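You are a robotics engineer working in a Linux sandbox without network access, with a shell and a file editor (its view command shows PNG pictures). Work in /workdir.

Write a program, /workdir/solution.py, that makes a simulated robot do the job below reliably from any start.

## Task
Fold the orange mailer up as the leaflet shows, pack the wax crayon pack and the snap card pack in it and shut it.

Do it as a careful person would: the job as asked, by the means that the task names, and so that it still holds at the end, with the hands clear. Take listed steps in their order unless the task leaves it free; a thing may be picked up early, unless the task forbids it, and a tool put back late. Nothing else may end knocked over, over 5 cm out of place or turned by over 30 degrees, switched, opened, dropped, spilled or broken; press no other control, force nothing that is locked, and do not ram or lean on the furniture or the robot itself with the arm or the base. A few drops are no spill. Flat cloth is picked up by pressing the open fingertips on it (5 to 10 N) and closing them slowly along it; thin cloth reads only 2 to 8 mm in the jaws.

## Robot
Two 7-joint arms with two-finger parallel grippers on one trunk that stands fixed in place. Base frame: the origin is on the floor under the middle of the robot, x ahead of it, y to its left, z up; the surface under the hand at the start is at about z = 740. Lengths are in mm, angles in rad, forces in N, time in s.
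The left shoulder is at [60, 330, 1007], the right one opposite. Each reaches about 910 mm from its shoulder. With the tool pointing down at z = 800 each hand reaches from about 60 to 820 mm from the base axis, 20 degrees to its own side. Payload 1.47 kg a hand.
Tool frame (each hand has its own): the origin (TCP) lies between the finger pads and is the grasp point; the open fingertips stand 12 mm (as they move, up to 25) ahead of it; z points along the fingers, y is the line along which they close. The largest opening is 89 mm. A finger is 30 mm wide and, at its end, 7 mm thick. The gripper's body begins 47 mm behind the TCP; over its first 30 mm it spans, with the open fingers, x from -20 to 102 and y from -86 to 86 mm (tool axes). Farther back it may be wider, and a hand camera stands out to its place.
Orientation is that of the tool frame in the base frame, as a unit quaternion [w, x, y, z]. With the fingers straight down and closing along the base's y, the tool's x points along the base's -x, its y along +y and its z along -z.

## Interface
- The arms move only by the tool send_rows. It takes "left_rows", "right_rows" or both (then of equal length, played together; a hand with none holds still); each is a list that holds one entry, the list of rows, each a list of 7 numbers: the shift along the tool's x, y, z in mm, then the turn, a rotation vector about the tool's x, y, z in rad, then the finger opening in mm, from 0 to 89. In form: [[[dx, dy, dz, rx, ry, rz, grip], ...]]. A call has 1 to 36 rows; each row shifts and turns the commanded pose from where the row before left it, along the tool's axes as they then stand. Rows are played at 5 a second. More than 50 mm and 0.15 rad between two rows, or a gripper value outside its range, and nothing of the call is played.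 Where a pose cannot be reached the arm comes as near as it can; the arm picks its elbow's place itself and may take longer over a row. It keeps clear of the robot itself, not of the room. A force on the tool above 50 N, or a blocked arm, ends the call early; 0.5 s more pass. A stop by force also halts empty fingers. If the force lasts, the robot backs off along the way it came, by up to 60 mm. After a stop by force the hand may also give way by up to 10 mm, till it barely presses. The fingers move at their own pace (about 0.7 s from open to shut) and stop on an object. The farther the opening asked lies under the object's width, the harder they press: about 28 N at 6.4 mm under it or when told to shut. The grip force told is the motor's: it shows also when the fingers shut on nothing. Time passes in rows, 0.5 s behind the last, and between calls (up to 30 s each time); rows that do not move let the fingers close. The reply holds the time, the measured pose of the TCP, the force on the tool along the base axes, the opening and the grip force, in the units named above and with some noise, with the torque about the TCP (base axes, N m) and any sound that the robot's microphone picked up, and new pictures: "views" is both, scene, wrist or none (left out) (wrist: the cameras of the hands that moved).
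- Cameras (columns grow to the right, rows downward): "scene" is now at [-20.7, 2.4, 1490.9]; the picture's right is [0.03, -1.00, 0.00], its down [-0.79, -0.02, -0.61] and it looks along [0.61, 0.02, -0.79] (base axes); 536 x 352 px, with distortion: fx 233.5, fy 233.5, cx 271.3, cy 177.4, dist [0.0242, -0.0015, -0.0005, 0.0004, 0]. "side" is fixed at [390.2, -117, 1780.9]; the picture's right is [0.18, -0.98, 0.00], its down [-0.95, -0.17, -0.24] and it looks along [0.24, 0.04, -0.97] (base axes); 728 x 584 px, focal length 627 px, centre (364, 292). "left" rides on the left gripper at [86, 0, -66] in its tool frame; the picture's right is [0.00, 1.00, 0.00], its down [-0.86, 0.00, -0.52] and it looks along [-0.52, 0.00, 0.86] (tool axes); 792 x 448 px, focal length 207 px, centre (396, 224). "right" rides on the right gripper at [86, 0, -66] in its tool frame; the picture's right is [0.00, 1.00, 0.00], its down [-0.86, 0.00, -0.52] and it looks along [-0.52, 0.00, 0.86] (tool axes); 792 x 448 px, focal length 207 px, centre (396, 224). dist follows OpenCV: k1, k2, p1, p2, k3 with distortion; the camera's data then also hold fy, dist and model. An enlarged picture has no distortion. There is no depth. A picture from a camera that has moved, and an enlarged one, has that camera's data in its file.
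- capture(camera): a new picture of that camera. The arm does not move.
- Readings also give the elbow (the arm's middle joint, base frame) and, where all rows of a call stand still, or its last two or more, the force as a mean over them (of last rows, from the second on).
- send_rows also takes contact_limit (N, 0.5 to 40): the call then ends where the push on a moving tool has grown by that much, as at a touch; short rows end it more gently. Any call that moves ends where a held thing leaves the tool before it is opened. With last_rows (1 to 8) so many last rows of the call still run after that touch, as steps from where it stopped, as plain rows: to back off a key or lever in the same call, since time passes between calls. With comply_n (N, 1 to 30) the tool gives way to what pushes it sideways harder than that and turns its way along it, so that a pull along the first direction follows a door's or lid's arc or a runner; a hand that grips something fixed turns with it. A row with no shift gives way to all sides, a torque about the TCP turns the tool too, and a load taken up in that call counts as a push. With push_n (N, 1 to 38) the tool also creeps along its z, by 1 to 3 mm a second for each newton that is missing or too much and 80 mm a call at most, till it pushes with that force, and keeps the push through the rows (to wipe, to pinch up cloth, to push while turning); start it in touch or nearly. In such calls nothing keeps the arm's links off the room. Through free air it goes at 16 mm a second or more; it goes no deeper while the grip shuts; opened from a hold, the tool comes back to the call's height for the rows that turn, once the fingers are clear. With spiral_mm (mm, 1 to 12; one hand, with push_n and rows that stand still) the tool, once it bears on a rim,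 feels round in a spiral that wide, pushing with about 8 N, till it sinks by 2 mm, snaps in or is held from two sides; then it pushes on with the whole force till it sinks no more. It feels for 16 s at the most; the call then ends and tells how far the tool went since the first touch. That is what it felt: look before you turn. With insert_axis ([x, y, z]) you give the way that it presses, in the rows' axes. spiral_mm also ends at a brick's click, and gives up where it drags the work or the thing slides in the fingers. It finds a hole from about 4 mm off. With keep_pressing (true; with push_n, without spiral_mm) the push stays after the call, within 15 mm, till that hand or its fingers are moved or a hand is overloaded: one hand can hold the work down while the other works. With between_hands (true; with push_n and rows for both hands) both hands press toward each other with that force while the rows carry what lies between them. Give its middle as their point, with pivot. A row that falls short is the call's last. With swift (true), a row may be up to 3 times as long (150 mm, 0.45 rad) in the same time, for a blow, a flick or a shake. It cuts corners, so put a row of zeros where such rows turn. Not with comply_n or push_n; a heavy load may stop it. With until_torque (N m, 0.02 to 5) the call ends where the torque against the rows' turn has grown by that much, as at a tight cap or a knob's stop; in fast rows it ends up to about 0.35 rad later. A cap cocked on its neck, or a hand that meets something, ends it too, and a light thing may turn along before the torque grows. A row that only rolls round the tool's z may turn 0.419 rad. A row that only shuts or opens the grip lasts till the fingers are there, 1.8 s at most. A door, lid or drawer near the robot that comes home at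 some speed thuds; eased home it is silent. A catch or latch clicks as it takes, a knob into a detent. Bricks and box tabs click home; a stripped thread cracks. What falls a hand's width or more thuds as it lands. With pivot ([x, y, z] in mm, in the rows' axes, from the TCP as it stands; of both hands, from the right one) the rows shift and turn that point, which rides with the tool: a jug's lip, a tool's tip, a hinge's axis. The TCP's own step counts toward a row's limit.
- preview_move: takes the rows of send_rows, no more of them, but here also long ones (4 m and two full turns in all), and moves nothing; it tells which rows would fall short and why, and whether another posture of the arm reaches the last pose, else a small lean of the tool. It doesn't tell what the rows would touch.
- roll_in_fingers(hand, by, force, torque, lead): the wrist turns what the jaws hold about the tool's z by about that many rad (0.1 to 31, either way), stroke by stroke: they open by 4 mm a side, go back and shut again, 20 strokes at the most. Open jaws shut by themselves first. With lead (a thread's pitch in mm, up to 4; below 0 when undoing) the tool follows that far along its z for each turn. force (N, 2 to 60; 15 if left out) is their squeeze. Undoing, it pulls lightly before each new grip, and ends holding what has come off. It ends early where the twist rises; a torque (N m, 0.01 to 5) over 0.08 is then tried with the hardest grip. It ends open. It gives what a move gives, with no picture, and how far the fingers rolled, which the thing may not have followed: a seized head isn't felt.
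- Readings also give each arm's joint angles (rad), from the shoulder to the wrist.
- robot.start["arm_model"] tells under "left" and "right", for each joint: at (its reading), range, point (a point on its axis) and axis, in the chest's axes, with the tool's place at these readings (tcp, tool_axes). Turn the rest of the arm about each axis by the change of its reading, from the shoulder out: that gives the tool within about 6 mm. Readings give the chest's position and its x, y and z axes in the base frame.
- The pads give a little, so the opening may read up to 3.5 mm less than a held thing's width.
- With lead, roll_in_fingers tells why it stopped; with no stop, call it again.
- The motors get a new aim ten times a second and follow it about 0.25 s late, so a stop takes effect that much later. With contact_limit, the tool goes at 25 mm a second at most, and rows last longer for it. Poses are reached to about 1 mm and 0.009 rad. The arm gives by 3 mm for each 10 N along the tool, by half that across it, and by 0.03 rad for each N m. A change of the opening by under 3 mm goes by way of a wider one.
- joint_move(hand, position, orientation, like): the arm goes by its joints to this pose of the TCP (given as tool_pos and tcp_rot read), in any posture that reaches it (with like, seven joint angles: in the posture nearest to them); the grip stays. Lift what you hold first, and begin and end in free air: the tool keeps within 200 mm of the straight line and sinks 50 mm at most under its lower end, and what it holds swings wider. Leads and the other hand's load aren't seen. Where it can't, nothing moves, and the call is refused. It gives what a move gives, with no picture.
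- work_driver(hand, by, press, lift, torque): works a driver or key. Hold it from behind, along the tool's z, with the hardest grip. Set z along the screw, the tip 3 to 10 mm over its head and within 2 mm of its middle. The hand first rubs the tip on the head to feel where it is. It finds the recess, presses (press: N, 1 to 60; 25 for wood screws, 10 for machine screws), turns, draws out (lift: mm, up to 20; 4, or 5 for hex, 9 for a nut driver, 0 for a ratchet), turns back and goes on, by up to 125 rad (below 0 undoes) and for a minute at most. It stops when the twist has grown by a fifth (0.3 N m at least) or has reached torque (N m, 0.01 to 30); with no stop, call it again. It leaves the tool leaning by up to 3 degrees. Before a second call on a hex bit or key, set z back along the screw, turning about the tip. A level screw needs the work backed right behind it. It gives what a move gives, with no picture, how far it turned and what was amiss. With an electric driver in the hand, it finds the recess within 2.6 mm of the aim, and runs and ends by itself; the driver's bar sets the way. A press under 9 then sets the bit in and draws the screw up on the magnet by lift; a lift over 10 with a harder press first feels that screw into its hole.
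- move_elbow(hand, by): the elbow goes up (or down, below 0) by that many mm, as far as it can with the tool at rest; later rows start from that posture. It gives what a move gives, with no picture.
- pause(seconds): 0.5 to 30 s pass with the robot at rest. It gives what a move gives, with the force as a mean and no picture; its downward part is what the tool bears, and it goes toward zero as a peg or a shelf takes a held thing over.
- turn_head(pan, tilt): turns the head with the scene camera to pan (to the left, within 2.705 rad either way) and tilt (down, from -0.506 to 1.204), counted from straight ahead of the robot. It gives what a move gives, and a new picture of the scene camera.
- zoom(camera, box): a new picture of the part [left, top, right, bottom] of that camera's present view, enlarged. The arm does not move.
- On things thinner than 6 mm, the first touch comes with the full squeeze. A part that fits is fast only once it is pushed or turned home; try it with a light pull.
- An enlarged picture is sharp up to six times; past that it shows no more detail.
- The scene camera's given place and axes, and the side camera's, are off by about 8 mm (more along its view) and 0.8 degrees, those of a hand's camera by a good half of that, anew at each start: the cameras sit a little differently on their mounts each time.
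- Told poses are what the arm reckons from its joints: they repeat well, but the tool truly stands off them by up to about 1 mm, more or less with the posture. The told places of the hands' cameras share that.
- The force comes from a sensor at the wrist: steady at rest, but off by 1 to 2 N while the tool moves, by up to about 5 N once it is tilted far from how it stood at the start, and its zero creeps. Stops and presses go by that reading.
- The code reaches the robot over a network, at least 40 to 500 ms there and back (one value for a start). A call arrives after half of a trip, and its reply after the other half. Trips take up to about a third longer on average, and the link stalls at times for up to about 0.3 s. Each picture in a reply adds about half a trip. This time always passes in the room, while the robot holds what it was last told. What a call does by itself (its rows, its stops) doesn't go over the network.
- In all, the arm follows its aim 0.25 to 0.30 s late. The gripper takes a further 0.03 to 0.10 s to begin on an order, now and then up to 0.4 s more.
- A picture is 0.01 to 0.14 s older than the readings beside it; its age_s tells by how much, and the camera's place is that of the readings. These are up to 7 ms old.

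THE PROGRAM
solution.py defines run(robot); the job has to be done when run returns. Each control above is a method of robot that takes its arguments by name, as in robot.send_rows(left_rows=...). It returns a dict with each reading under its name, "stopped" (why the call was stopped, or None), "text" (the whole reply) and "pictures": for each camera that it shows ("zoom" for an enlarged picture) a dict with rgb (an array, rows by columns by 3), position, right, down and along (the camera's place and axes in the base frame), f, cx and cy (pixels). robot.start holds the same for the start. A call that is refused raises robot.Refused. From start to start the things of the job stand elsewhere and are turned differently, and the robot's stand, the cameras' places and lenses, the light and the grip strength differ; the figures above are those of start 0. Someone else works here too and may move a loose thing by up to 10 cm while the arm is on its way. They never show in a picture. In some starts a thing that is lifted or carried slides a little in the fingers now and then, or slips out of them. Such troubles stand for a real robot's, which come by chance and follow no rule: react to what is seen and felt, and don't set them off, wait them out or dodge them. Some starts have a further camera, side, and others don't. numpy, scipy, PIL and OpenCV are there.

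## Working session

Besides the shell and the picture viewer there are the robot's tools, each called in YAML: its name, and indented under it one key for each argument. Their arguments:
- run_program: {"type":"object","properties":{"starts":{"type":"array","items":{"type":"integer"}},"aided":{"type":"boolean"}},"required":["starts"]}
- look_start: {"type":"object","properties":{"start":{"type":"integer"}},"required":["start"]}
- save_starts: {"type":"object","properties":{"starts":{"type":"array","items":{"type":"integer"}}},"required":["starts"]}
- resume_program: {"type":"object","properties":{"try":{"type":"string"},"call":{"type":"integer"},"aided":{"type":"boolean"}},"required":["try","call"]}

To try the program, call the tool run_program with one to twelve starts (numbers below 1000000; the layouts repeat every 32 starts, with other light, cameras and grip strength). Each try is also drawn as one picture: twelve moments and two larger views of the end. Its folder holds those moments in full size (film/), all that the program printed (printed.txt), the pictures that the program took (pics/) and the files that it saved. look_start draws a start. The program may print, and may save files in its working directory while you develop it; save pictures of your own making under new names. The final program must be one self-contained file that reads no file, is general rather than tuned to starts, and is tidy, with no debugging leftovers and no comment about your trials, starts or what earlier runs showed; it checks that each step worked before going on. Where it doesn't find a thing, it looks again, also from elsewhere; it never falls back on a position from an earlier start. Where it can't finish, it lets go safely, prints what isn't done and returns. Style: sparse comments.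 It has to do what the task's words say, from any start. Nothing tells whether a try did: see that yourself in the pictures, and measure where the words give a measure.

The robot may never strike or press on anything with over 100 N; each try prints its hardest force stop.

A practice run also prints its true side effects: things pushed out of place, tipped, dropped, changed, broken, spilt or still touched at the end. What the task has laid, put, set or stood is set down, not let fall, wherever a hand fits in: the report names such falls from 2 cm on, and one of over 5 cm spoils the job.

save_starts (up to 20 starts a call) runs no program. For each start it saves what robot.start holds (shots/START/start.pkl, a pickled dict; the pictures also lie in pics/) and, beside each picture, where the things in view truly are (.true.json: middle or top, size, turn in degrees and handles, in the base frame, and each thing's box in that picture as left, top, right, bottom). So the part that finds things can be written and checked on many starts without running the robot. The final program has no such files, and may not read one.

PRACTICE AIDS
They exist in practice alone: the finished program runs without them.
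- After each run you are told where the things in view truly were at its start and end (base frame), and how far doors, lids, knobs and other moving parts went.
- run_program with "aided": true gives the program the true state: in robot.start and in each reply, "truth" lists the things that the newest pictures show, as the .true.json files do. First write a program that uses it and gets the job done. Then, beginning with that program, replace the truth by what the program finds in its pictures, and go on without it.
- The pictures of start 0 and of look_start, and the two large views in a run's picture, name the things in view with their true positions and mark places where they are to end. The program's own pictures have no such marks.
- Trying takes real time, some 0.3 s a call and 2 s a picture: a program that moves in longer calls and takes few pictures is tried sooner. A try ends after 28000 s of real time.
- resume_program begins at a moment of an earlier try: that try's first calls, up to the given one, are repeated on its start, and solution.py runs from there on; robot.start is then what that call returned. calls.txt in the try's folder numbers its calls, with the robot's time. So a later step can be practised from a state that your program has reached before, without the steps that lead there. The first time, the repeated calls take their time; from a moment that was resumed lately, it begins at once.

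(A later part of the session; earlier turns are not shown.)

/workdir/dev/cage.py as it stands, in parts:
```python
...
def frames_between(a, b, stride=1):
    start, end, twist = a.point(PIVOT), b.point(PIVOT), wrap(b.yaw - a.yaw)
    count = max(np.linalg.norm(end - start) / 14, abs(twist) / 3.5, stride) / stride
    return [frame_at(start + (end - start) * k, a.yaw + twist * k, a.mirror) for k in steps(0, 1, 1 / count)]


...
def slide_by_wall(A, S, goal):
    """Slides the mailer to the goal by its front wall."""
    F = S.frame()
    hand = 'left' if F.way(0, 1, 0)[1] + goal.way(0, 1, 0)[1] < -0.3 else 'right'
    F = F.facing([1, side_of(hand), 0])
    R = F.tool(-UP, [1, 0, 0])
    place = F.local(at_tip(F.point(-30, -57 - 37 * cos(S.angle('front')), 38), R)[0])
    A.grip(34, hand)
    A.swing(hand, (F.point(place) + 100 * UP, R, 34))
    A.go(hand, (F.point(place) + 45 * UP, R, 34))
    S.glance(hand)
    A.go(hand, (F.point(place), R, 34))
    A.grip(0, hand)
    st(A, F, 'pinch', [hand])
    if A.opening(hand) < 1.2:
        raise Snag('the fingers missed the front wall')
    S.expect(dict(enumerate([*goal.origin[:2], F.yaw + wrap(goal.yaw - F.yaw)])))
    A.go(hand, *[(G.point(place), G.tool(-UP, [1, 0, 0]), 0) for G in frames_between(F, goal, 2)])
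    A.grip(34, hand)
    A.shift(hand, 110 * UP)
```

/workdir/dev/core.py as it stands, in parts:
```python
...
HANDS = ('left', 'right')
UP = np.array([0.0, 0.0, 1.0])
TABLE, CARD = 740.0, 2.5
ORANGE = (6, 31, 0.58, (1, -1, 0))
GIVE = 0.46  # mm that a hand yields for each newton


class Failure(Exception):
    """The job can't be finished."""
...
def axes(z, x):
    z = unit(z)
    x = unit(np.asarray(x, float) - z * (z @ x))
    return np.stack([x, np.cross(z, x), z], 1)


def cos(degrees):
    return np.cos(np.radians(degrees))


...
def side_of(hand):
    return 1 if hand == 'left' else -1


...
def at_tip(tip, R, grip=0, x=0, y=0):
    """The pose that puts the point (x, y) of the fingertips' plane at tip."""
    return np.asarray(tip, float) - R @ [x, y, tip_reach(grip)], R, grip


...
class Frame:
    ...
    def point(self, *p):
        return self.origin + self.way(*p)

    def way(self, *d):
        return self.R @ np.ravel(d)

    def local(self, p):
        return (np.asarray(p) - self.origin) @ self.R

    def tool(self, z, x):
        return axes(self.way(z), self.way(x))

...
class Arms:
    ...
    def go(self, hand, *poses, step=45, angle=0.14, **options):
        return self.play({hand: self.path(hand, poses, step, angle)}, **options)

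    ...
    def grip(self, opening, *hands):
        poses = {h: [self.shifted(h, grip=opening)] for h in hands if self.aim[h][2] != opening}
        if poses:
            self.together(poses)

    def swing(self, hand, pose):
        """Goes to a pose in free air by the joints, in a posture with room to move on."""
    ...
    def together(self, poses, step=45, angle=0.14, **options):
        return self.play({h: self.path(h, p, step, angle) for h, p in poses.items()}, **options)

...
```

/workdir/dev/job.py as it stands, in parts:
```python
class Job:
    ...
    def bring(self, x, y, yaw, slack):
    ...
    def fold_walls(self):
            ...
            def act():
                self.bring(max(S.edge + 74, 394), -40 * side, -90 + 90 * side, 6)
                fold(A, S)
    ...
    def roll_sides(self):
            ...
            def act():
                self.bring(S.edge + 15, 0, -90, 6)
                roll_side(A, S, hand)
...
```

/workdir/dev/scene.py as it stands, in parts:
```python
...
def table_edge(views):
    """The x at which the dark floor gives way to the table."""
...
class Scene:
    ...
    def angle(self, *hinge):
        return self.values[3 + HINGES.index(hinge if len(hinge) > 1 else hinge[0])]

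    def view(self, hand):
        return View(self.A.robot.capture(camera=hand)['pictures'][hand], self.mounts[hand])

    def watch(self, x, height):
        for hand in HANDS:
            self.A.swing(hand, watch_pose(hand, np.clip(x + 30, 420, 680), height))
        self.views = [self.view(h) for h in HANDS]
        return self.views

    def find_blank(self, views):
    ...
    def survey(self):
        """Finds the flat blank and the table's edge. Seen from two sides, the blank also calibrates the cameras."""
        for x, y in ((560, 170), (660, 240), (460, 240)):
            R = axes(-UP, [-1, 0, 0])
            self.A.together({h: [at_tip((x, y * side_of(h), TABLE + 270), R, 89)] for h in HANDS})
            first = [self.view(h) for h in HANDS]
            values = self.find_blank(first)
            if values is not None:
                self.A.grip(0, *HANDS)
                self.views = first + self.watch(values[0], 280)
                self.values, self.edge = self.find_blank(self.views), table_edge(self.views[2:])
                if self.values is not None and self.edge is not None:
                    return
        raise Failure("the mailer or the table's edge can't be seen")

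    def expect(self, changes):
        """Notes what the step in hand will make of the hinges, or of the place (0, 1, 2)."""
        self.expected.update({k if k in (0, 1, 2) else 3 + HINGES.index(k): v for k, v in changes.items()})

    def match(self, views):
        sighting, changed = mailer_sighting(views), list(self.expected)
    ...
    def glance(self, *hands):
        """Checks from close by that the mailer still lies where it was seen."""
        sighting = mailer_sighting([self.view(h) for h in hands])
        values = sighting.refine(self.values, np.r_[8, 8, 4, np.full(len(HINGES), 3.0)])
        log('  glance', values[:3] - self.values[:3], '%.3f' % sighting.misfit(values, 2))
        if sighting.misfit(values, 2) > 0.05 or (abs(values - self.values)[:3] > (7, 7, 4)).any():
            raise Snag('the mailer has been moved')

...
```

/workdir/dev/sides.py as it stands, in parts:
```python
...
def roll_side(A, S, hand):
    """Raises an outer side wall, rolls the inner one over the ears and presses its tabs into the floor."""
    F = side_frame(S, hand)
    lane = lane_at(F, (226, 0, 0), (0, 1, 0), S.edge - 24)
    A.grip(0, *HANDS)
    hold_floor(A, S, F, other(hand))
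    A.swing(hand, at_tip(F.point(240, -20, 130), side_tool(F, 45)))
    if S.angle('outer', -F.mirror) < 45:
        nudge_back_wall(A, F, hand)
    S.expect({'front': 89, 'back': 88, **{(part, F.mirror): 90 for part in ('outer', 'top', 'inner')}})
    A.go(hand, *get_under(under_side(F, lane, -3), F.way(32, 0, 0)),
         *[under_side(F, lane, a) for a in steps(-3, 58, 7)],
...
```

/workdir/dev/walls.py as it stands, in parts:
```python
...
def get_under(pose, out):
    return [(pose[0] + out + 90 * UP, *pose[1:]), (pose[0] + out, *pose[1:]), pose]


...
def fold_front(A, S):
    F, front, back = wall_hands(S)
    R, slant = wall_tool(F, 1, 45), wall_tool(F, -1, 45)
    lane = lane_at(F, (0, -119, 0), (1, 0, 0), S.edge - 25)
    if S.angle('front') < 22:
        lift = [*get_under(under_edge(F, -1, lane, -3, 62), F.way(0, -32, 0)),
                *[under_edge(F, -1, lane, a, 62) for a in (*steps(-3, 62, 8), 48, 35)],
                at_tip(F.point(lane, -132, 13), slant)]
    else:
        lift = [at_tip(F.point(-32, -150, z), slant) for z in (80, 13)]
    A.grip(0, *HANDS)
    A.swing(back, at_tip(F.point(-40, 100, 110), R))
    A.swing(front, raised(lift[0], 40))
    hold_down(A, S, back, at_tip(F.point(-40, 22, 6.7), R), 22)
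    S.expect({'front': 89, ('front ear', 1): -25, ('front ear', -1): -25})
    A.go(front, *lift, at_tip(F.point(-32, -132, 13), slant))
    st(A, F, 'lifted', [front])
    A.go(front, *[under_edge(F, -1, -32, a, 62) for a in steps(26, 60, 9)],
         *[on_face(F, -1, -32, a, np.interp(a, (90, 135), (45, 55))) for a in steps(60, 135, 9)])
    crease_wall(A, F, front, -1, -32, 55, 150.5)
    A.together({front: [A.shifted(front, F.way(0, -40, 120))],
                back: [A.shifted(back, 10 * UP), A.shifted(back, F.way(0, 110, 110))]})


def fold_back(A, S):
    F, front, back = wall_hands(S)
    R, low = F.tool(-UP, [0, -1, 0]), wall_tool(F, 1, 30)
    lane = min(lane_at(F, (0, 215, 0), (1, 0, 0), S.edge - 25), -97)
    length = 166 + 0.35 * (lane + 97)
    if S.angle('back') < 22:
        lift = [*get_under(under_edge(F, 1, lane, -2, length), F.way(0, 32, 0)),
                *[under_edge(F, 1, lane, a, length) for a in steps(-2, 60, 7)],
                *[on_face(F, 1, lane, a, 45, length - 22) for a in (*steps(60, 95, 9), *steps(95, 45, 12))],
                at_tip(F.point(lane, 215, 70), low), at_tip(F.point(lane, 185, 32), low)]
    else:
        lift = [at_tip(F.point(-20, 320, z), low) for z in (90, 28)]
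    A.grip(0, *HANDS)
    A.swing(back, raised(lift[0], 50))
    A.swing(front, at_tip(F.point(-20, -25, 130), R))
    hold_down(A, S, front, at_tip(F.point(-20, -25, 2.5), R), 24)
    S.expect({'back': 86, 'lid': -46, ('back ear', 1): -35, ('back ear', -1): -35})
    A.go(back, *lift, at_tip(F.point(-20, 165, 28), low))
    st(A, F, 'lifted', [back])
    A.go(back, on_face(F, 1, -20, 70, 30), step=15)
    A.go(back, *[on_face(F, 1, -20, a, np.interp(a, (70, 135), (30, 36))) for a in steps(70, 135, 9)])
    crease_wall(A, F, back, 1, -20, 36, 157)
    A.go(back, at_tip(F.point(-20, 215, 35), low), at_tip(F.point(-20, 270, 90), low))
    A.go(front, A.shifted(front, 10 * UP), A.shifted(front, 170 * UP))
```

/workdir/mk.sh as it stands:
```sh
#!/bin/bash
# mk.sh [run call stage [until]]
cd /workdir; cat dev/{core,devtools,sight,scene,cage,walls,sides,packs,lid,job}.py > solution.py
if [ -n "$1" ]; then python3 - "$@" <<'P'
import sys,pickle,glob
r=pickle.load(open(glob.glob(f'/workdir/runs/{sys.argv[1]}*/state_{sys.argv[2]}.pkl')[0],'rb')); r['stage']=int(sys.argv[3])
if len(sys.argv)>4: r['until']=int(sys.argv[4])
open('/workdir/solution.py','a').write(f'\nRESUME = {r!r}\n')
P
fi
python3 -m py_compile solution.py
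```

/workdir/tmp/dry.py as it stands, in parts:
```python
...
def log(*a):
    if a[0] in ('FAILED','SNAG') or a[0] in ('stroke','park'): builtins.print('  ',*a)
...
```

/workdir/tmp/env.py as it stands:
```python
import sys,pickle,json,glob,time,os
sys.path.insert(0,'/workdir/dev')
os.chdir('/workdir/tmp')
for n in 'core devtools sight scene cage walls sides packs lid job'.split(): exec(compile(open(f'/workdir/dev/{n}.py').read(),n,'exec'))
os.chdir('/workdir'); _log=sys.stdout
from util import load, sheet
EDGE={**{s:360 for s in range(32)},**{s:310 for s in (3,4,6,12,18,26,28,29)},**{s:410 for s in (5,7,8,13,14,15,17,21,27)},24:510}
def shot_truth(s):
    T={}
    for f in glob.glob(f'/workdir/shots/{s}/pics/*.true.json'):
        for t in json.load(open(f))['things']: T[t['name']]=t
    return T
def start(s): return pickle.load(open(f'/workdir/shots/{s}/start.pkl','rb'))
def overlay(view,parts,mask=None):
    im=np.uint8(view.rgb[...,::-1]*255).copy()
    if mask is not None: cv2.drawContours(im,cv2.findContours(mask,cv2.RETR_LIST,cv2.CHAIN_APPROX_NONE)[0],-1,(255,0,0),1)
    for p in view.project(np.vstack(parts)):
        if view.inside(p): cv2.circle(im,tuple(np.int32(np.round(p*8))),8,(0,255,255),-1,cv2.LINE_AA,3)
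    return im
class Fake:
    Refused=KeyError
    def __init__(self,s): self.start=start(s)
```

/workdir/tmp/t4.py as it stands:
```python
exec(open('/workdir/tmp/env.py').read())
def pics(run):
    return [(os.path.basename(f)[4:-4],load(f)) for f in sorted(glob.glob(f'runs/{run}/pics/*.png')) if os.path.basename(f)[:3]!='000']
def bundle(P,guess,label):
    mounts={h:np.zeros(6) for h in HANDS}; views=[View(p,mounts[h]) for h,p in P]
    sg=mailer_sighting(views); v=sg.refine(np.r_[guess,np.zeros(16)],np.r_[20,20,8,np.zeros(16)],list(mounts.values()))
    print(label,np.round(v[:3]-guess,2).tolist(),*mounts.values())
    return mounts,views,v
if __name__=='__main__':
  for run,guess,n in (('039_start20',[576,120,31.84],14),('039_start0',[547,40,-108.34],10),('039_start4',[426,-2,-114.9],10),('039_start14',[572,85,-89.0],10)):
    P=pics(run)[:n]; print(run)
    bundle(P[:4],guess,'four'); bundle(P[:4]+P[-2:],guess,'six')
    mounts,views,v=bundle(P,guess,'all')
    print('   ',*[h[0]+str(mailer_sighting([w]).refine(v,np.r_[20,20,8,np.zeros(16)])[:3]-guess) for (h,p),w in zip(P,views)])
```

```bash
cd /workdir && for s in 4 14; do echo == $s; grep -v "^ pack\|^aim" runs/039_start$s/log.txt | cut -c1-170 | head -32; done; grep -n "lane\|97\|106" dev/old/*.py | head -20
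```

```text
== 4
 blank [427.7 0. 245.1] 0.000 [3.1 1.5 -6.2 -0.5 -0.1 -0. ] [-3.1 -0.1 0.7 0.2 0.3 0.1]
 blank [427.1 -4.1 245.2] 0.000 [-0.3 3.1 -5.2 -0. -0.2 -0.1] [-4.8 2.8 0.2 0.5 0.1 -0.2]
park wax crayon pack [523. 319.9 -63.4 0. ] [590. 410. 740.] 0
grasp c16 L[-336 -50 4] F[0 0 0] o52.0 | 426,-2,741 y-115 t0 | 
 look [427.1 -4.3 245.2] 0.000 err [1.1 -2.3 0.2] 
MARK move the wax crayon pack aside call 25 t=35 426,-2,741 y-115 t0 | 
stroke 27 [(-149.5, -74.5), (149.5, 74.5)] 0 0
 glance [0.6 1.8 0.1] 0.002
down c32 L[-158 -82 0] F[0 -2 4] R[157 82 0] F[1 -1 4] | 426,-2,741 y-115 t0 | 
moved [394. 40.] -180 c34 L[-150 -74 0] F[-2 0 3] R[150 75 -1] F[0 1 0] | 397,40,742 y-179 t0 | 
 look [395.5 38.2 -179.2] 0.000 err [0.5 -1.8 -0.2] 
MARK slide the mailer into place call 39 t=58 395,40,742 y-179 t0 | 
 glance [-0.1 -0.7 0.2] 0.002
hold c46 R[39 21 6] F[2 1 19] e10 | 395,40,741 y-179 t0 | 
STOP 47 stopped in row 5 (left hand): the force on the tool passed its limit at 51 N (the readings are from after the stop); the commanded pose is now the measured one
SNAG fold up the front wall stopped in row 5 (left hand): the force on the tool passed its limit at 51 N (the readings are from after the stop); the commanded pose is now
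 search 0.085
 look [396.1 38.8 -179.1] 0.000 err [1.1 -1.2 -0.1] RBE=5(0)
MARK fold up the front wall call 55 t=81 395,40,741 y-179 t0 | 
 glance [-0.6 -1. 0.1] 0.001
hold c62 R[39 22 6] F[2 2 21] e10 | 395,40,741 y-179 t0 | 
STOP 63 stopped in row 5 (left hand): the force on the tool passed its limit at 50 N (the readings are from after the stop); the commanded pose is now the measured one
SNAG fold up the front wall stopped in row 5 (left hand): the force on the tool passed its limit at 50 N (the readings are from after the stop); the commanded pose is now
 search 0.085
 look [396.9 39.1 -179.3] 0.000 err [0.9 -0.9 -0.3] RFE=6(0) RBE=6(0)
MARK fold up the front wall call 71 t=105 396,40,741 y-179 t0 | 
 glance [0.3 -0.5 0.2] 0.001
hold c78 R[40 21 6] F[3 2 20] e10 | 397,41,741 y-179 t0 | 
STOP 79 stopped in row 5 (left hand): the force on the tool passed its limit at 50 N (the readings are from after the stop); the commanded pose is now the measured one
SNAG fold up the front wall stopped in row 5 (left hand): the force on the tool passed its limit at 50 N (the readings are from after the stop); the commanded pose is now
 search 0.085
 look [397.8 40. -179.3] 0.000 err [0.8 -1. -0.3] RFE=6(0) RBE=6(0)
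== 14
 blank [566.8 86.5 270.9] 0.001 [2.9 2. -9. 0.2 0.1 0.2] [-3.1 1.3 -0.8 0.2 0.2 0. ]
 blank [570.2 85.1 270.8] 0.001 [0.7 6.2 -7.3 0.3 0.2 0.2] [-2.5 5.5 -0.4 0.3 -0.1 0. ]
park snap card pack [695.4 -97.3 91.1 0. ] [590. -410. 740.] 0
grasp c16 R[186 124 4] F[0 0 0] o56.4 | 572,85,741 y-89 t0 | 
 look [570.2 85.2 270.8] 0.000 err [-1.8 0.2 -0.2] 
MARK move the snap card pack aside call 25 t=39 572,85,741 y-89 t0 | 
stroke 41 [(-149.5, 74.5), (149.5, -74.5)] 0 0
 glance [0.8 0.8 0.1] 0.001
down c32 L[-157 83 0] F[0 -2 3] R[157 -82 0] F[1 -1 3] | 572,85,741 y-89 t0 | 
moved [482. -40.] 0 c35 L[-149 75 -1] F[0 0 0] R[149 -76 0] F[2 0 2] | 483,-40,741 y-1 t0 | 
 look [479.5 -40.7 -1. ] 0.000 err [-2.5 -0.7 -0. ] 
MARK slide the mailer into place call 40 t=68 482,-40,742 y-1 t0 | 
 glance [0.1 1.8 0.3] 0.001
hold c47 L[-39 21 7] F[-3 2 20] e12 | 483,-41,741 y-1 t0 | 
lifted c48 R[-33 -132 13] F[0 0 0] | 483,-41,741 y-1 t0 | FW=26
 look [479.6 -36.5 -0.4] 0.000 err [-2.4 0.5 -0.4] 
MARK fold up the front wall call 65 t=108 482,-37,742 y0 t0 | FW=87 LFE=-13 RFE=-13
 glance [1.3 -0.2 0.1] 0.000
hold c72 R[-19 -24 2] F[-1 -1 20] e14 | 484,-36,741 y0 t0 | 
STOP 73 stopped in row 6 (left hand): the force on the tool passed its limit at 50 N (the readings are from after the stop); the commanded pose is now the measured one
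SNAG fold up the back wall stopped in row 6 (left hand): the force on the tool passed its limit at 50 N (the readings are from after the stop); the commanded pose is now 
 search 0.362
 look [480. -36.5 -0.4] 0.000 err [-3. -0.5 -0.4] 
MARK fold up the back wall call 81 t=135 483,-36,742 y0 t0 | 
 glance [1.5 0.3 0.1] 0.000
hold c88 R[-18 -24 2] F[-3 -2 22] e14 | 484,-35,741 y0 t0 | 
STOP 89 stopped in row 6 (left hand): the force on the tool passed its limit at 64 N (the readings are from after the stop); the commanded pose is now the measured one
SNAG fold up the back wall stopped in row 6 (left hand): the force on the tool passed its limit at 64 N (the readings are from after the stop); the commanded pose is now 
 search 0.306
 look [482. -35.6 -0.3] 0.000 err [-3. -0.6 -0.3] 
MARK fold up the back wall call 97 t=163 485,-35,742 y0 t0 | 
 glance [1.6 0.1 0.1] 0.000
dev/old/core.py:66:    """The pose that puts the point (x, y) of the fingertips' plane at tip."""
dev/old/sides.py:71:    lane = brink - 24
dev/old/sides.py:72:    start = under_side(F, lane, -3)
dev/old/sides.py:75:         *[under_side(F, lane, a) for a in steps(-3, 58, 7)],
dev/old/sides.py:76:         *[inner_finger(F, 93 + 115 * cos(a) + 6 * sin(a), np.interp(a, (58, 88), (lane, -15)), 1.3 + 115 * sin(a) - 6 * cos(a), 45, 0) for a in steps(58, 88, 6)],
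dev/old/sides.py:77:         inner_finger(F, 108, -15, 112, 45, 0), inner_finger(F, 112, -15, 108, 45, 25), inner_finger(F, 108, -15, 106, 45, 48)); st(A, F, 'open', [hand])
dev/old/sight.py:98:    def on_plane(self, pixels, z):
dev/old/util.py:12:def plane(p,o,eu,ev,ur,vr,s):
dev/old/walls.py:8:    """The point r up a wall that is folded by a degrees, and out from its middle plane."""
dev/old/walls.py:40:def fold_front(A, F, front, back, lane):
dev/old/walls.py:43:    approach = get_under(F, -1, under_edge(F, -1, lane, -3, 62))
dev/old/walls.py:46:    A.go(front, *approach, *[under_edge(F, -1, lane, a, 62) for a in steps(-3, 62, 8)])
dev/old/walls.py:47:    A.go(front, under_edge(F, -1, lane, 48, 62), under_edge(F, -1, lane, 35, 62),
dev/old/walls.py:48:         *[at_tip(F.point(u, -132, 13), wall_tool(F, -1, 45)) for u in (lane, -32)])
dev/old/walls.py:56:def fold_back(A, F, front, back, lane):
dev/old/walls.py:58:    length = 166 + 0.35 * (lane + 97)
dev/old/walls.py:59:    A.go(back, get_under(F, 1, under_edge(F, 1, lane, -2, length))[0])
dev/old/walls.py:62:    A.go(back, *get_under(F, 1, under_edge(F, 1, lane, -2, length)))
dev/old/walls.py:63:    A.go(back, *[under_edge(F, 1, lane, a, length) for a in steps(-2, 60, 7)])
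dev/old/walls.py:64:    A.go(back, *[on_face(F, 1, lane, a, 45, length - 22) for a in steps(60, 95, 9)])
```

```bash
cd /workdir && ls dev/old; grep -n "fold_front(\|fold_back(\|roll_side(\|brink" dev/old/*.py | head; ls runs/038*; sed -n 1,40p runs/038*/log.txt | cut -c1-200
```

```text
cage.py
core.py
devtools.py
e1.py
e10.py
e11.py
e12.py
e13.py
e14.py
e15.py
e16.py
e16_ok.py
e2.py
e3.py
e4.py
e5.py
e6.py
e7.py
e8.py
e9.py
lib0.py
lid.py
sides.py
sight.py
util.py
walls.py
dev/old/e13.py:30:    roll_side(A, F, h, edge - F.origin[0])
dev/old/sides.py:70:def roll_side(A, F, hand, brink):
dev/old/sides.py:71:    lane = brink - 24
dev/old/walls.py:40:def fold_front(A, F, front, back, lane):
dev/old/walls.py:56:def fold_back(A, F, front, back, lane):
dev/old/walls.py:75:def fold_walls(A, F, front, back, brink):
dev/old/walls.py:76:    fold_front(A, F, front, back, brink - 25)
dev/old/walls.py:77:    fold_back(A, F, front, back, brink - 25)
calls.txt
film
film.png
log.txt
pics
printed.txt
solution.py
open t=443 L[-83 -11 86] F[0.1 1. -0.1] o13.9 R[81 -11 87] F[-1.9 -0.6 3.2] o3.1 | 483,-3,742 y-90 t0 | BW=90 FW=90 LI=87 LW=88 LO=90 LT=93 lid=48 RI=90 RW=90 RO=90 RT=90
out t=444 L[-82 -53 105] F[0.4 0.5 -0.1] e2 o13.9 R[81 -11 87] F[-1.8 -0.7 3.3] o3.1 | 483,-3,742 y-91 t0 | BW=90 FW=90 LI=87 LW=88 LO=90 LT=93 lid=48 RI=90 RW=90 RO=90 RT=90
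swung t=450 L[40 110 171] F[0.1 0.3 0.4] R[81 -11 87] F[-1.3 -1.1 3.5] o3.1 | 483,-4,742 y-90 t0 | BW=90 FW=90 LI=87 LW=88 LO=90 LT=93 lid=48 RI=90 RW=90 RO=90 RT=90
behind t=452 L[41 75 57] F[-0.8 1. 3.5] e2 R[82 -11 86] F[-1.4 -0.9 2.6] o3.1 | 483,-4,741 y-90 t0 | BW=90 FW=90 LI=87 LW=88 LO=90 LT=93 lid=48 RI=90 RW=90 RO=90 RT=90
open t=454 L[41 75 56] F[-0.8 0.6 3.1] e2 R[81 -12 85] F[-0.2 -0.4 -0.6] e2 o13.9 | 483,-4,741 y-90 t0 | BW=90 FW=90 LI=87 LW=88 LO=90 LT=93 lid=48 RI=90 RW=88 RO=90 RT=90
behind t=455 L[42 75 54] F[-0.8 1. 4. ] e2 R[80 -12 85] F[-0.4 -0.7 -0.8] o13.9 | 483,-4,741 y-90 t0 | BW=90 FW=90 LI=87 LW=88 LO=90 LT=93 lid=50 RI=90 RW=88 RO=90 RT=90
out t=456 L[42 75 53] F[-0.1 1.6 3. ] R[84 -51 105] F[-0.4 -0.5 -0.5] e2 o13.9 | 483,-4,741 y-90 t0 | BW=90 FW=90 LI=87 LW=88 LO=90 LT=93 lid=50 RI=90 RW=88 RO=90 RT=90
MARK held call 9 t=458 [0.7 0.5 -0.1 1.9 0.5 0.4 1.8] [0.4 -0.5 0.1 3. -2.3 0.6 2.7]
swung t=465 L[42 74 52] F[0.4 0.6 2.1] R[170 -56 162] F[0.2 -0.2 -0.4] o30.0 | 480,-4,741 y-90 t0 | BW=91 FW=90 LI=87 LW=88 LO=90 LT=93 lid=50 RI=90 RW=88 RO=90 RT=90
MARK side call 10 t=465 [0.7 0.5 -0.1 1.9 0.5 0.4 1.8] [-0.2 0.4 -0.1 2.4 1.3 1.7 -0.5]
pinch t=468 L[42 75 53] F[0.1 1.7 3.6] R[59 -57 162] F[-0.2 -2.4 -0.5] o2.9 | 480,-4,741 y-90 t0 | BW=91 FW=90 LI=87 LW=88 LO=90 LT=93 lid=47 RI=90 RW=88 RO=90 RT=90
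f91 t=471 L[41 74 52] F[0.2 3.7 1.4] R[60 -53 105] F[0.9 -5. 1.1] o2.9 | 483,-3,741 y-90 t0 | BW=91 FW=90 LI=87 LW=88 LO=90 LT=93 lid=51 RI=90 RW=88 RO=90 RT=90 TF=88
back t=477 L[42 74 53] F[0.1 3. 2.8] R[60 -66 128] F[-0. -2.5 0. ] o2.9 | 482,-4,741 y-90 t0 | BW=91 FW=90 LI=87 LW=88 LO=90 LT=93 lid=50 RI=90 RW=88 RO=90 RT=90 TF=49
over t=481 L[42 74 52] F[0.4 1.4 2.9] R[42 -73 153] F[0.4 -0.7 -0.4] | 482,-4,741 y-90 t0 | BW=91 FW=90 LI=87 LW=88 LO=90 LT=93 lid=50 RI=90 RW=88 RO=90 RT=90 TF=49
MARK over call 17 t=481 [0.7 0.5 -0.1 1.9 0.5 0.4 1.8] [-0. 0.3 0.1 2.5 1.6 1.5 -1.4]
f75 t=483 L[42 73 51] F[0. 0.3 0.5] R[42 -78 122] F[0.4 -1.7 1.1] | 482,-4,741 y-90 t0 | BW=91 FW=90 LI=87 LW=88 LO=90 LT=93 lid=55 RI=90 RW=88 RO=90 RT=90 TF=62
f100 t=485 L[41 75 52] F[-0.3 2.1 1.4] R[41 -67 109] F[0.1 -4.3 2.1] | 484,-3,741 y-89 t0 | BW=91 FW=90 LI=87 LW=88 LO=90 LT=93 lid=56 RI=90 RW=88 RO=90 RT=90 TF=86
f128 t=486 L[40 77 52] F[-0.2 6.4 0.7] e4 R[41 -49 103] F[1.2 -8.6 4. ] e3 | 486,-2,741 y-89 t0 | BW=91 FW=90 LI=87 LW=88 LO=90 LT=93 lid=56 RI=90 RW=88 RO=90 RT=90 TF=122
MARK flap call 20 t=486 [0.7 0.5 -0.1 1.9 0.5 0.4 1.8] [-0. 0.6 0.1 2.3 1.6 1.5 -1.5]
k1 t=488 L[43 78 47] F[-1.1 3.6 3.8] e4 R[42 -53 95] F[0.5 -3.3 1.6] | 486,-3,741 y-89 t0 | BW=91 FW=90 LI=87 LW=88 LO=90 LT=93 lid=55 RI=90 RW=88 RO=90 RT=90 TF=117
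k2 t=489 L[45 79 44] F[-2.5 1.6 8.7] e7 R[42 -56 90] F[0.9 -2.3 4.7] | 486,-3,741 y-89 t0 | BW=91 FW=90 LI=87 LW=88 LO=90 LT=93 lid=57 RI=90 RW=88 RO=90 RT=90 TF=114
k3 t=490 L[48 80 39] F[-3.7 0.4 12.1] e8 R[43 -57 88] F[2.2 -0.2 15.6] e5 | 486,-3,741 y-89 t0 | BW=91 FW=90 LI=87 LW=88 LO=90 LT=93 lid=62 RI=90 RW=89 RO=90 RT=90 TF=113
off t=493 L[48 80 36] F[-2.4 1.3 8.1] e5 R[173 -82 103] F[-0. -0.3 -0.2] | 486,-3,741 y-89 t0 | BW=91 FW=90 LI=87 LW=88 LO=90 LT=92 lid=66 RI=90 RW=88 RO=90 RT=90 TF=105
MARK tucked call 24 t=493 [0.7 0.6 -0.1 1.9 0.5 0.4 1.7] [-0.2 0.5 -0.1 2.4 1.3 1.7 -1.5]
free t=496 L[-11 107 151] F[0.2 0.2 0.1] R[172 -82 103] F[0.2 -0.3 -0.4] | 486,-3,741 y-89 t0 | BW=91 FW=90 LI=87 LW=88 LO=90 LT=92 lid=66 RI=90 RW=88 RO=90 RT=90 TF=105
top t=500 L[1 -35 95] F[0.8 -0.2 2.5] R[172 -82 103] F[0.4 -0.6 -0.5] | 486,-3,741 y-89 t0 | BW=91 FW=90 LI=87 LW=89 LO=90 LT=92 lid=72 RI=90 RW=89 RO=90 RT=90 TF=103
top t=502 L[1 -36 77] F[-0.2 -0.6 2.8] R[172 -82 103] F[0.2 -0.5 -0.4] | 486,-3,741 y-89 t0 | BW=91 FW=90 LI=87 LW=89 LO=90 LT=92 lid=82 RI=90 RW=89 RO=90 RT=90 TF=97
top t=503 L[1 -36 69] F[-0. -1.1 2.9] R[172 -82 103] F[0.1 -0.6 -0.3] | 486,-3,741 y-89 t0 | BW=91 FW=89 LI=87 LW=89 LO=90 LT=92 lid=87 RI=90 RW=89 RO=90 RT=90 TF=93
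top t=504 L[1 -36 63] F[0.7 0.1 2.3] R[172 -82 103] F[0.2 -0.5 -0.5] | 486,-3,741 y-89 t0 | BW=91 FW=89 LI=87 LW=89 LO=90 LT=92 lid=91 RI=90 RW=89 RO=90 RT=90 TF=88
free t=506 L[0 -35 124] F[-0.3 -0.3 0.1] R[172 -82 103] F[-0. -0.4 -0.4] | 486,-3,741 y-89 t0 | BW=91 FW=89 LI=87 LW=89 LO=90 LT=92 lid=91 RI=90 RW=89 RO=90 RT=90 TF=88
rest t=512 L[0 -35 124] F[-0.1 -0.1 0.1] R[172 -82 103] F[0.1 -0.4 -0.3] | 486,-3,741 y-89 t0 | BW=91 FW=89 LI=87 LW=89 LO=90 LT=92 lid=91 RI=90 RW=89 RO=90 RT=90 TF=88
486,-3,741 y-89 t0 | BW=91 FW=89 LI=87 LW=89 LO=90 LT=92 lid=91 RI=90 RW=89 RO=90 RT=90 TF=88
209.94739961624146
```

```bash
cd /workdir && time python3 tmp/t4.py 2>&1 | cut -c1-330
```

```text
039_start20
four [0.08, 0.4, -0.83] [ 5.1 -1.8  3.2 -0.4 -0.2  0.7] [-1.9  1.8 -1.2  0.1 -0.5  1.2]
six [-0.19, 0.18, -0.43] [ 6.2 -1.5  4.  -0.2 -0.3  0.2] [-3.  -0.1 -0.8 -0.1 -0.3  1.1]
all [0.09, 0.22, -0.02] [ 4.4 -0.8  4.2 -0.1  0.1 -0. ] [ 0.9  1.8  2.8  0.3 -0.6  0.6]
    l[ 0.4  0.4 -0. ] r[-1.3 -0.5 -0.2] l[0.6 0.2 0.1] r[-0.4  0.1 -0.3] r[-0.9  2.1 -0.3] r[-5.5  5.2 -0.8] l[0.7 0.5 0.1] r[-0.4  0.7 -0.3] l[0.1 0.3 0. ] l[-0.6 -0.3  0. ] l[0.6 0.3 0.1] r[-0.4  0.5 -0.3] l[-0.5  0.1 -0. ] r[ 2.9  1.4 -0.1]
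039_start0
four [0.57, 0.66, -0.39] [-0.1 -0.1  1.9 -0.4  0.2  0.1] [ 0.7 -1.3  4.2 -0.  -0.6  0.6]
six [0.72, 0.76, -0.34] [-0.3  0.2  2.3 -0.3  0.2  0. ] [ 2.3  0.3  4.2  0.2 -0.7  0.4]
all [0.6, 0.49, -0.32] [-0.1  0.2  2.8 -0.2  0.2 -0. ] [ 2.6  0.3  4.3  0.1 -0.7  0.4]
    l[ 0.5 -0.4 -0.2] r[ 0.9  2.1 -0.4] l[ 0.7 -0.2 -0.3] r[ 0.4  1.2 -0.4] l[ 0.4 -0.3 -0.2] l[-0.4 -0.6 -0.5] l[ 0.6 -0.3 -0.3] r[ 0.6  1.3 -0.5] l[ 1.   0.5 -0.4] r[ 0.9  0.8 -0.4]
039_start4
four [1.12, -2.06, 0.13] [-0.2  3.1 -5.2 -0.  -0.2 -0.1] [-4.8  2.8  0.2  0.5  0.1 -0.2]
six [1.17, -1.89, 0.15] [ 1.2  1.1 -5.5 -0.3 -0.3 -0.3] [-5.4  2.5  1.   0.6  0.1 -0.2]
all [1.14, -1.87, 0.1] [ 1.2  1.6 -4.9 -0.2 -0.3 -0.2] [-5.   2.4  0.7  0.6  0.  -0.2]
    l[ 1.  -1.6  0.1] r[ 1.  -2.6  0.1] l[ 1.1 -1.5  0. ] r[ 1.4 -1.9  0.1] l[ 1.4 -2.1  0. ] l[-2.3 -2.7 -0.7] l[ 1.2 -1.9  0.1] r[ 1.1 -2.2  0.1] l[ 0.7 -1.1  0. ] r[ 1.7 -0.9  0.2]
039_start14
four [-1.82, 0.12, -0.17] [ 0.8  6.2 -7.3  0.3  0.2  0.2] [-2.5  5.5 -0.4  0.3 -0.1  0. ]
six [-1.77, 0.28, -0.14] [ 2.   6.8 -7.1  0.4  0.   0.1] [-2.3  6.2 -0.2  0.4 -0.1 -0. ]
all [-1.74, 0.18, -0.11] [ 2.   6.9 -7.3  0.4  0.   0.1] [-2.7  6.2  0.1  0.5 -0.  -0. ]
    l[-1.8 -0.2 -0. ] r[-1.8  0.5 -0.2] l[-1.7 -0.1 -0.1] r[-1.8  0.7 -0.1] r[-1.9  0.1 -0.1] r[-1.7 -0.   0. ] l[-1.8 -0.1 -0.1] r[-1.9  0.8 -0.2] l[-1.8  0.4 -0.2] r[-1.5  0.5 -0.2]
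real	0m19.125s
user	0m20.297s
sys	0m1.525s
```

```bash
cd /workdir && python3 - <<'P'
import re
def sub(f,a,b,n=1):
    s=open(f).read(); assert s.count(a)>=1,(f,a); open(f,'w').write(s.replace(a,b) if n==0 else s.replace(a,b,n))
sub('dev/core.py',"GIVE = 0.46  # mm that a hand yields for each newton\n","GIVE = 0.46  # mm that a hand yields for each newton\nBRINK = 36  # how far off the table's edge a fingertip must stay to go below it\n")
sub('dev/walls.py',"S.edge - 25)\n    if S.angle('front')","S.edge - BRINK)\n    if S.angle('front')")
sub('dev/walls.py',"S.edge - 25), -97)","S.edge - BRINK), -105)")
sub('dev/walls.py',"    return [(pose[0] + out + 90 * UP, *pose[1:]), (pose[0] + out, *pose[1:]), pose]","    return [(pose[0] + out + height * UP, *pose[1:]) for height in (90, 45, 30, 20, 10, 0)] + [pose]")
sub('dev/sides.py',"S.edge - 24)","S.edge - BRINK)")
sub('dev/job.py',"max(S.edge + 74, 394)","max(S.edge + 70, 394)")
sub('dev/job.py',"self.bring(S.edge + 15, 0, -90, 6)","self.bring(S.edge + 6, 0, -90, 6)")
sub('dev/cage.py','''    R = F.tool(-UP, [1, 0, 0])
    place = F.local(at_tip(F.point(-30, -57 - 37 * cos(S.angle('front')), 38), R)[0])
    A.grip(34, hand)
    A.swing(hand, (F.point(place) + 100 * UP, R, 34))
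    A.go(hand, (F.point(place) + 45 * UP, R, 34))
    S.glance(hand)
    A.go(hand, (F.point(place), R, 34))
''','''    F.origin -= F.way(0, 37 * cos(S.angle('front')), 0)  # the pinch sets a leaning wall upright

    def pose(G, height=0, grip=0):
        return (*at_tip(G.point(-30, -57, 38 + height), G.tool(-UP, [1, 0, 0]))[:2], grip)
    A.grip(34, hand)
    A.swing(hand, pose(F, 100))
    A.go(hand, pose(F, 45, 34))
    S.glance(hand)
    A.go(hand, pose(F, 0, 34))
''')
sub('dev/cage.py',"[(G.point(place), G.tool(-UP, [1, 0, 0]), 0) for G in frames_between(F, goal, 2)]","map(pose, frames_between(F, goal, 2))")
sub('dev/scene.py','''            R = axes(-UP, [-1, 0, 0])
            self.A.together({h: [at_tip((x, y * side_of(h), TABLE + 270), R, 89)] for h in HANDS})
            first = [self.view(h) for h in HANDS]
            values = self.find_blank(first)
            if values is not None:
                self.A.grip(0, *HANDS)
                self.views = first + self.watch(values[0], 280)
                self.values, self.edge = self.find_blank(self.views), table_edge(self.views[2:])
                if self.values is not None and self.edge is not None:
                    return
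''','''            R = axes(-UP, [-1, 0, 0])
            self.mounts = {h: np.zeros(6) for h in HANDS}
            self.A.together({h: [at_tip((x, y * side_of(h), TABLE + 270), R, 89)] for h in HANDS})
            above = [self.view(h) for h in HANDS]
            values = self.find_blank(above)
            if values is None:
                continue
            self.A.grip(0, *HANDS)
            middle = np.clip([*values[:2], TABLE + 100], (480, -50, 0), (620, 50, np.inf))
            self.A.together({h: [at_tip(middle + (0, 140 * side_of(h), 0), axes(-UP, [0, side_of(h), 0]))] for h in HANDS})
            near = [self.view(h) for h in HANDS]
            self.views = above + self.watch(values[0], 280)
            self.values, self.edge = self.find_blank(self.views + near), table_edge(self.views[2:])
            log('edge', self.edge)
            if self.values is not None and self.edge is not None:
                return
''')
sub('dev/scene.py',"> (7, 7, 4))","> (9, 9, 4))")
P
./mk.sh && time python3 tmp/dry.py 0 3 4 8 14 20 21 24 30 2>&1 | cut -c1-400
```

```text
   park wax crayon pack [614. 295. 163.   0.] [590. 410. 740.] 0
   stroke 35 [(-149.5, -74.5), (149.5, 74.5)] 0 0
0 edge 360 t=584 calls 257 watch:91 l dip85 off250; watch:91 r dip79 off231
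   park snap card pack [ 508. -317. -172.    0.] [ 590. -410.  740.] 0
   stroke 37 [(149.5, 74.5), (-149.5, -74.5)] 0 0
3 edge 310 t=589 calls 258 watch:91 l dip81 off230; watch:91 r dip0 off421
   park wax crayon pack [523. 321. -63.   0.] [590. 410. 740.] 0
   stroke 27 [(-149.5, -74.5), (149.5, 74.5)] 0 0
4 edge 310 t=583 calls 257 watch:91 l dip90 off261; watch:91 r dip90 off262
   park snap card pack [ 648. -164.   88.    0.] [ 590. -410.  740.] 0
   stroke 45 [(-149.5, 74.5), (149.5, -74.5)] 0 0
8 edge 410 t=587 calls 258 watch:91 l dip0 off344; watch:91 r dip78 off225
   park snap card pack [698. -98.  90.   0.] [ 590. -410.  740.] 0
   stroke 41 [(-149.5, 74.5), (149.5, -74.5)] 0 0
14 edge 410 t=589 calls 258 watch:91 l dip0 off189; watch:91 r dip76 off220
   park snap card pack [ 576. -232.   30.    0.] [ 590. -410.  740.] 0
   park wax crayon pack [664. 316.   6.   0.] [650. 410. 740.] 0
   stroke 30 [(149.5, 74.5), (-149.5, -74.5)] 0 0
20 edge 360 t=602 calls 270 watch:91 l dip0 off196; watch:91 r dip0 off238
   park snap card pack [ 584. -147.  -88.    0.] [ 590. -410.  740.] 0
   stroke 42 [(149.5, -74.5), (-85, 245.5)] 0 0
21 edge 410 t=587 calls 258 watch:91 l dip0 off327; watch:91 r dip0 off371
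   park snap card pack [ 845. -157.   58.    0.] [ 640. -410.  740.] 45
   stroke 23 [(149.5, -74.5), (-149.5, 74.5)] 0 25
   stroke 13 [(149.5, -74.5), (-85, 245.5)] 0 0
24 edge 510 t=603 calls 266 watch:91 l dip0 off327; watch:91 r dip0 off371; park:91 r sing; tuck_wings:58 l sing; tuck_wings:58 r sing
   park wax crayon pack [491. 311. -16.   0.] [590. 410. 740.] 0
   stroke 32 [(-149.5, 74.5), (149.5, -74.5)] 0 0
30 edge 360 t=584 calls 257 watch:91 l dip83 off244; watch:91 r dip86 off264
real	0m46.635s
user	0m46.542s
sys	0m0.083s
```

```bash
cd /workdir && python3 - <<'P'
s=open('dev/scene.py').read()
a=s.index("        for x, y in ((560, 170), (660, 240), (460, 240)):"); b=s.index("        raise Failure(\"the mailer or the table's edge")
s=s[:a]+'''        R = axes(-UP, [-1, 0, 0])
        for x, y in ((570, 140), (660, 200), (480, 120)):
            self.mounts, views = {h: np.zeros(6) for h in HANDS}, []
            for tip in ((x - 160, y + 110, TABLE + 140), (x, y, TABLE + 270)):
                self.A.together({h: [at_tip(np.multiply(tip, (1, side_of(h), 1)), R, 89)] for h in HANDS})
                views += [self.view(h) for h in HANDS]
            values = self.find_blank(views[2:])
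            if values is not None:
                self.A.grip(0, *HANDS)
                views += self.watch(values[0], 280)
                self.values, self.edge, self.views = self.find_blank(views), table_edge(views[4:]), views[2:]
                log('edge', self.edge)
                if self.values is not None and self.edge is not None:
                    return
'''+s[b:]
open('dev/scene.py','w').write(s)
P
./mk.sh && time python3 tmp/dry.py 0 3 21 2>&1 | cut -c1-400
```

```text
   park wax crayon pack [614. 295. 163.   0.] [590. 410. 740.] 0
   stroke 35 [(-149.5, -74.5), (149.5, 74.5)] 0 0
0 edge 360 t=583 calls 257 
   park snap card pack [ 508. -317. -172.    0.] [ 590. -410.  740.] 0
   stroke 37 [(149.5, 74.5), (-149.5, -74.5)] 0 0
3 edge 310 t=587 calls 258 watch:91 r dip0 off186
   park snap card pack [ 584. -147.  -88.    0.] [ 590. -410.  740.] 0
   stroke 42 [(149.5, -74.5), (-85, 245.5)] 0 0
21 edge 410 t=587 calls 258 watch:91 l dip0 off274; watch:91 r dip0 off274
real	0m15.110s
user	0m15.046s
sys	0m0.160s
```

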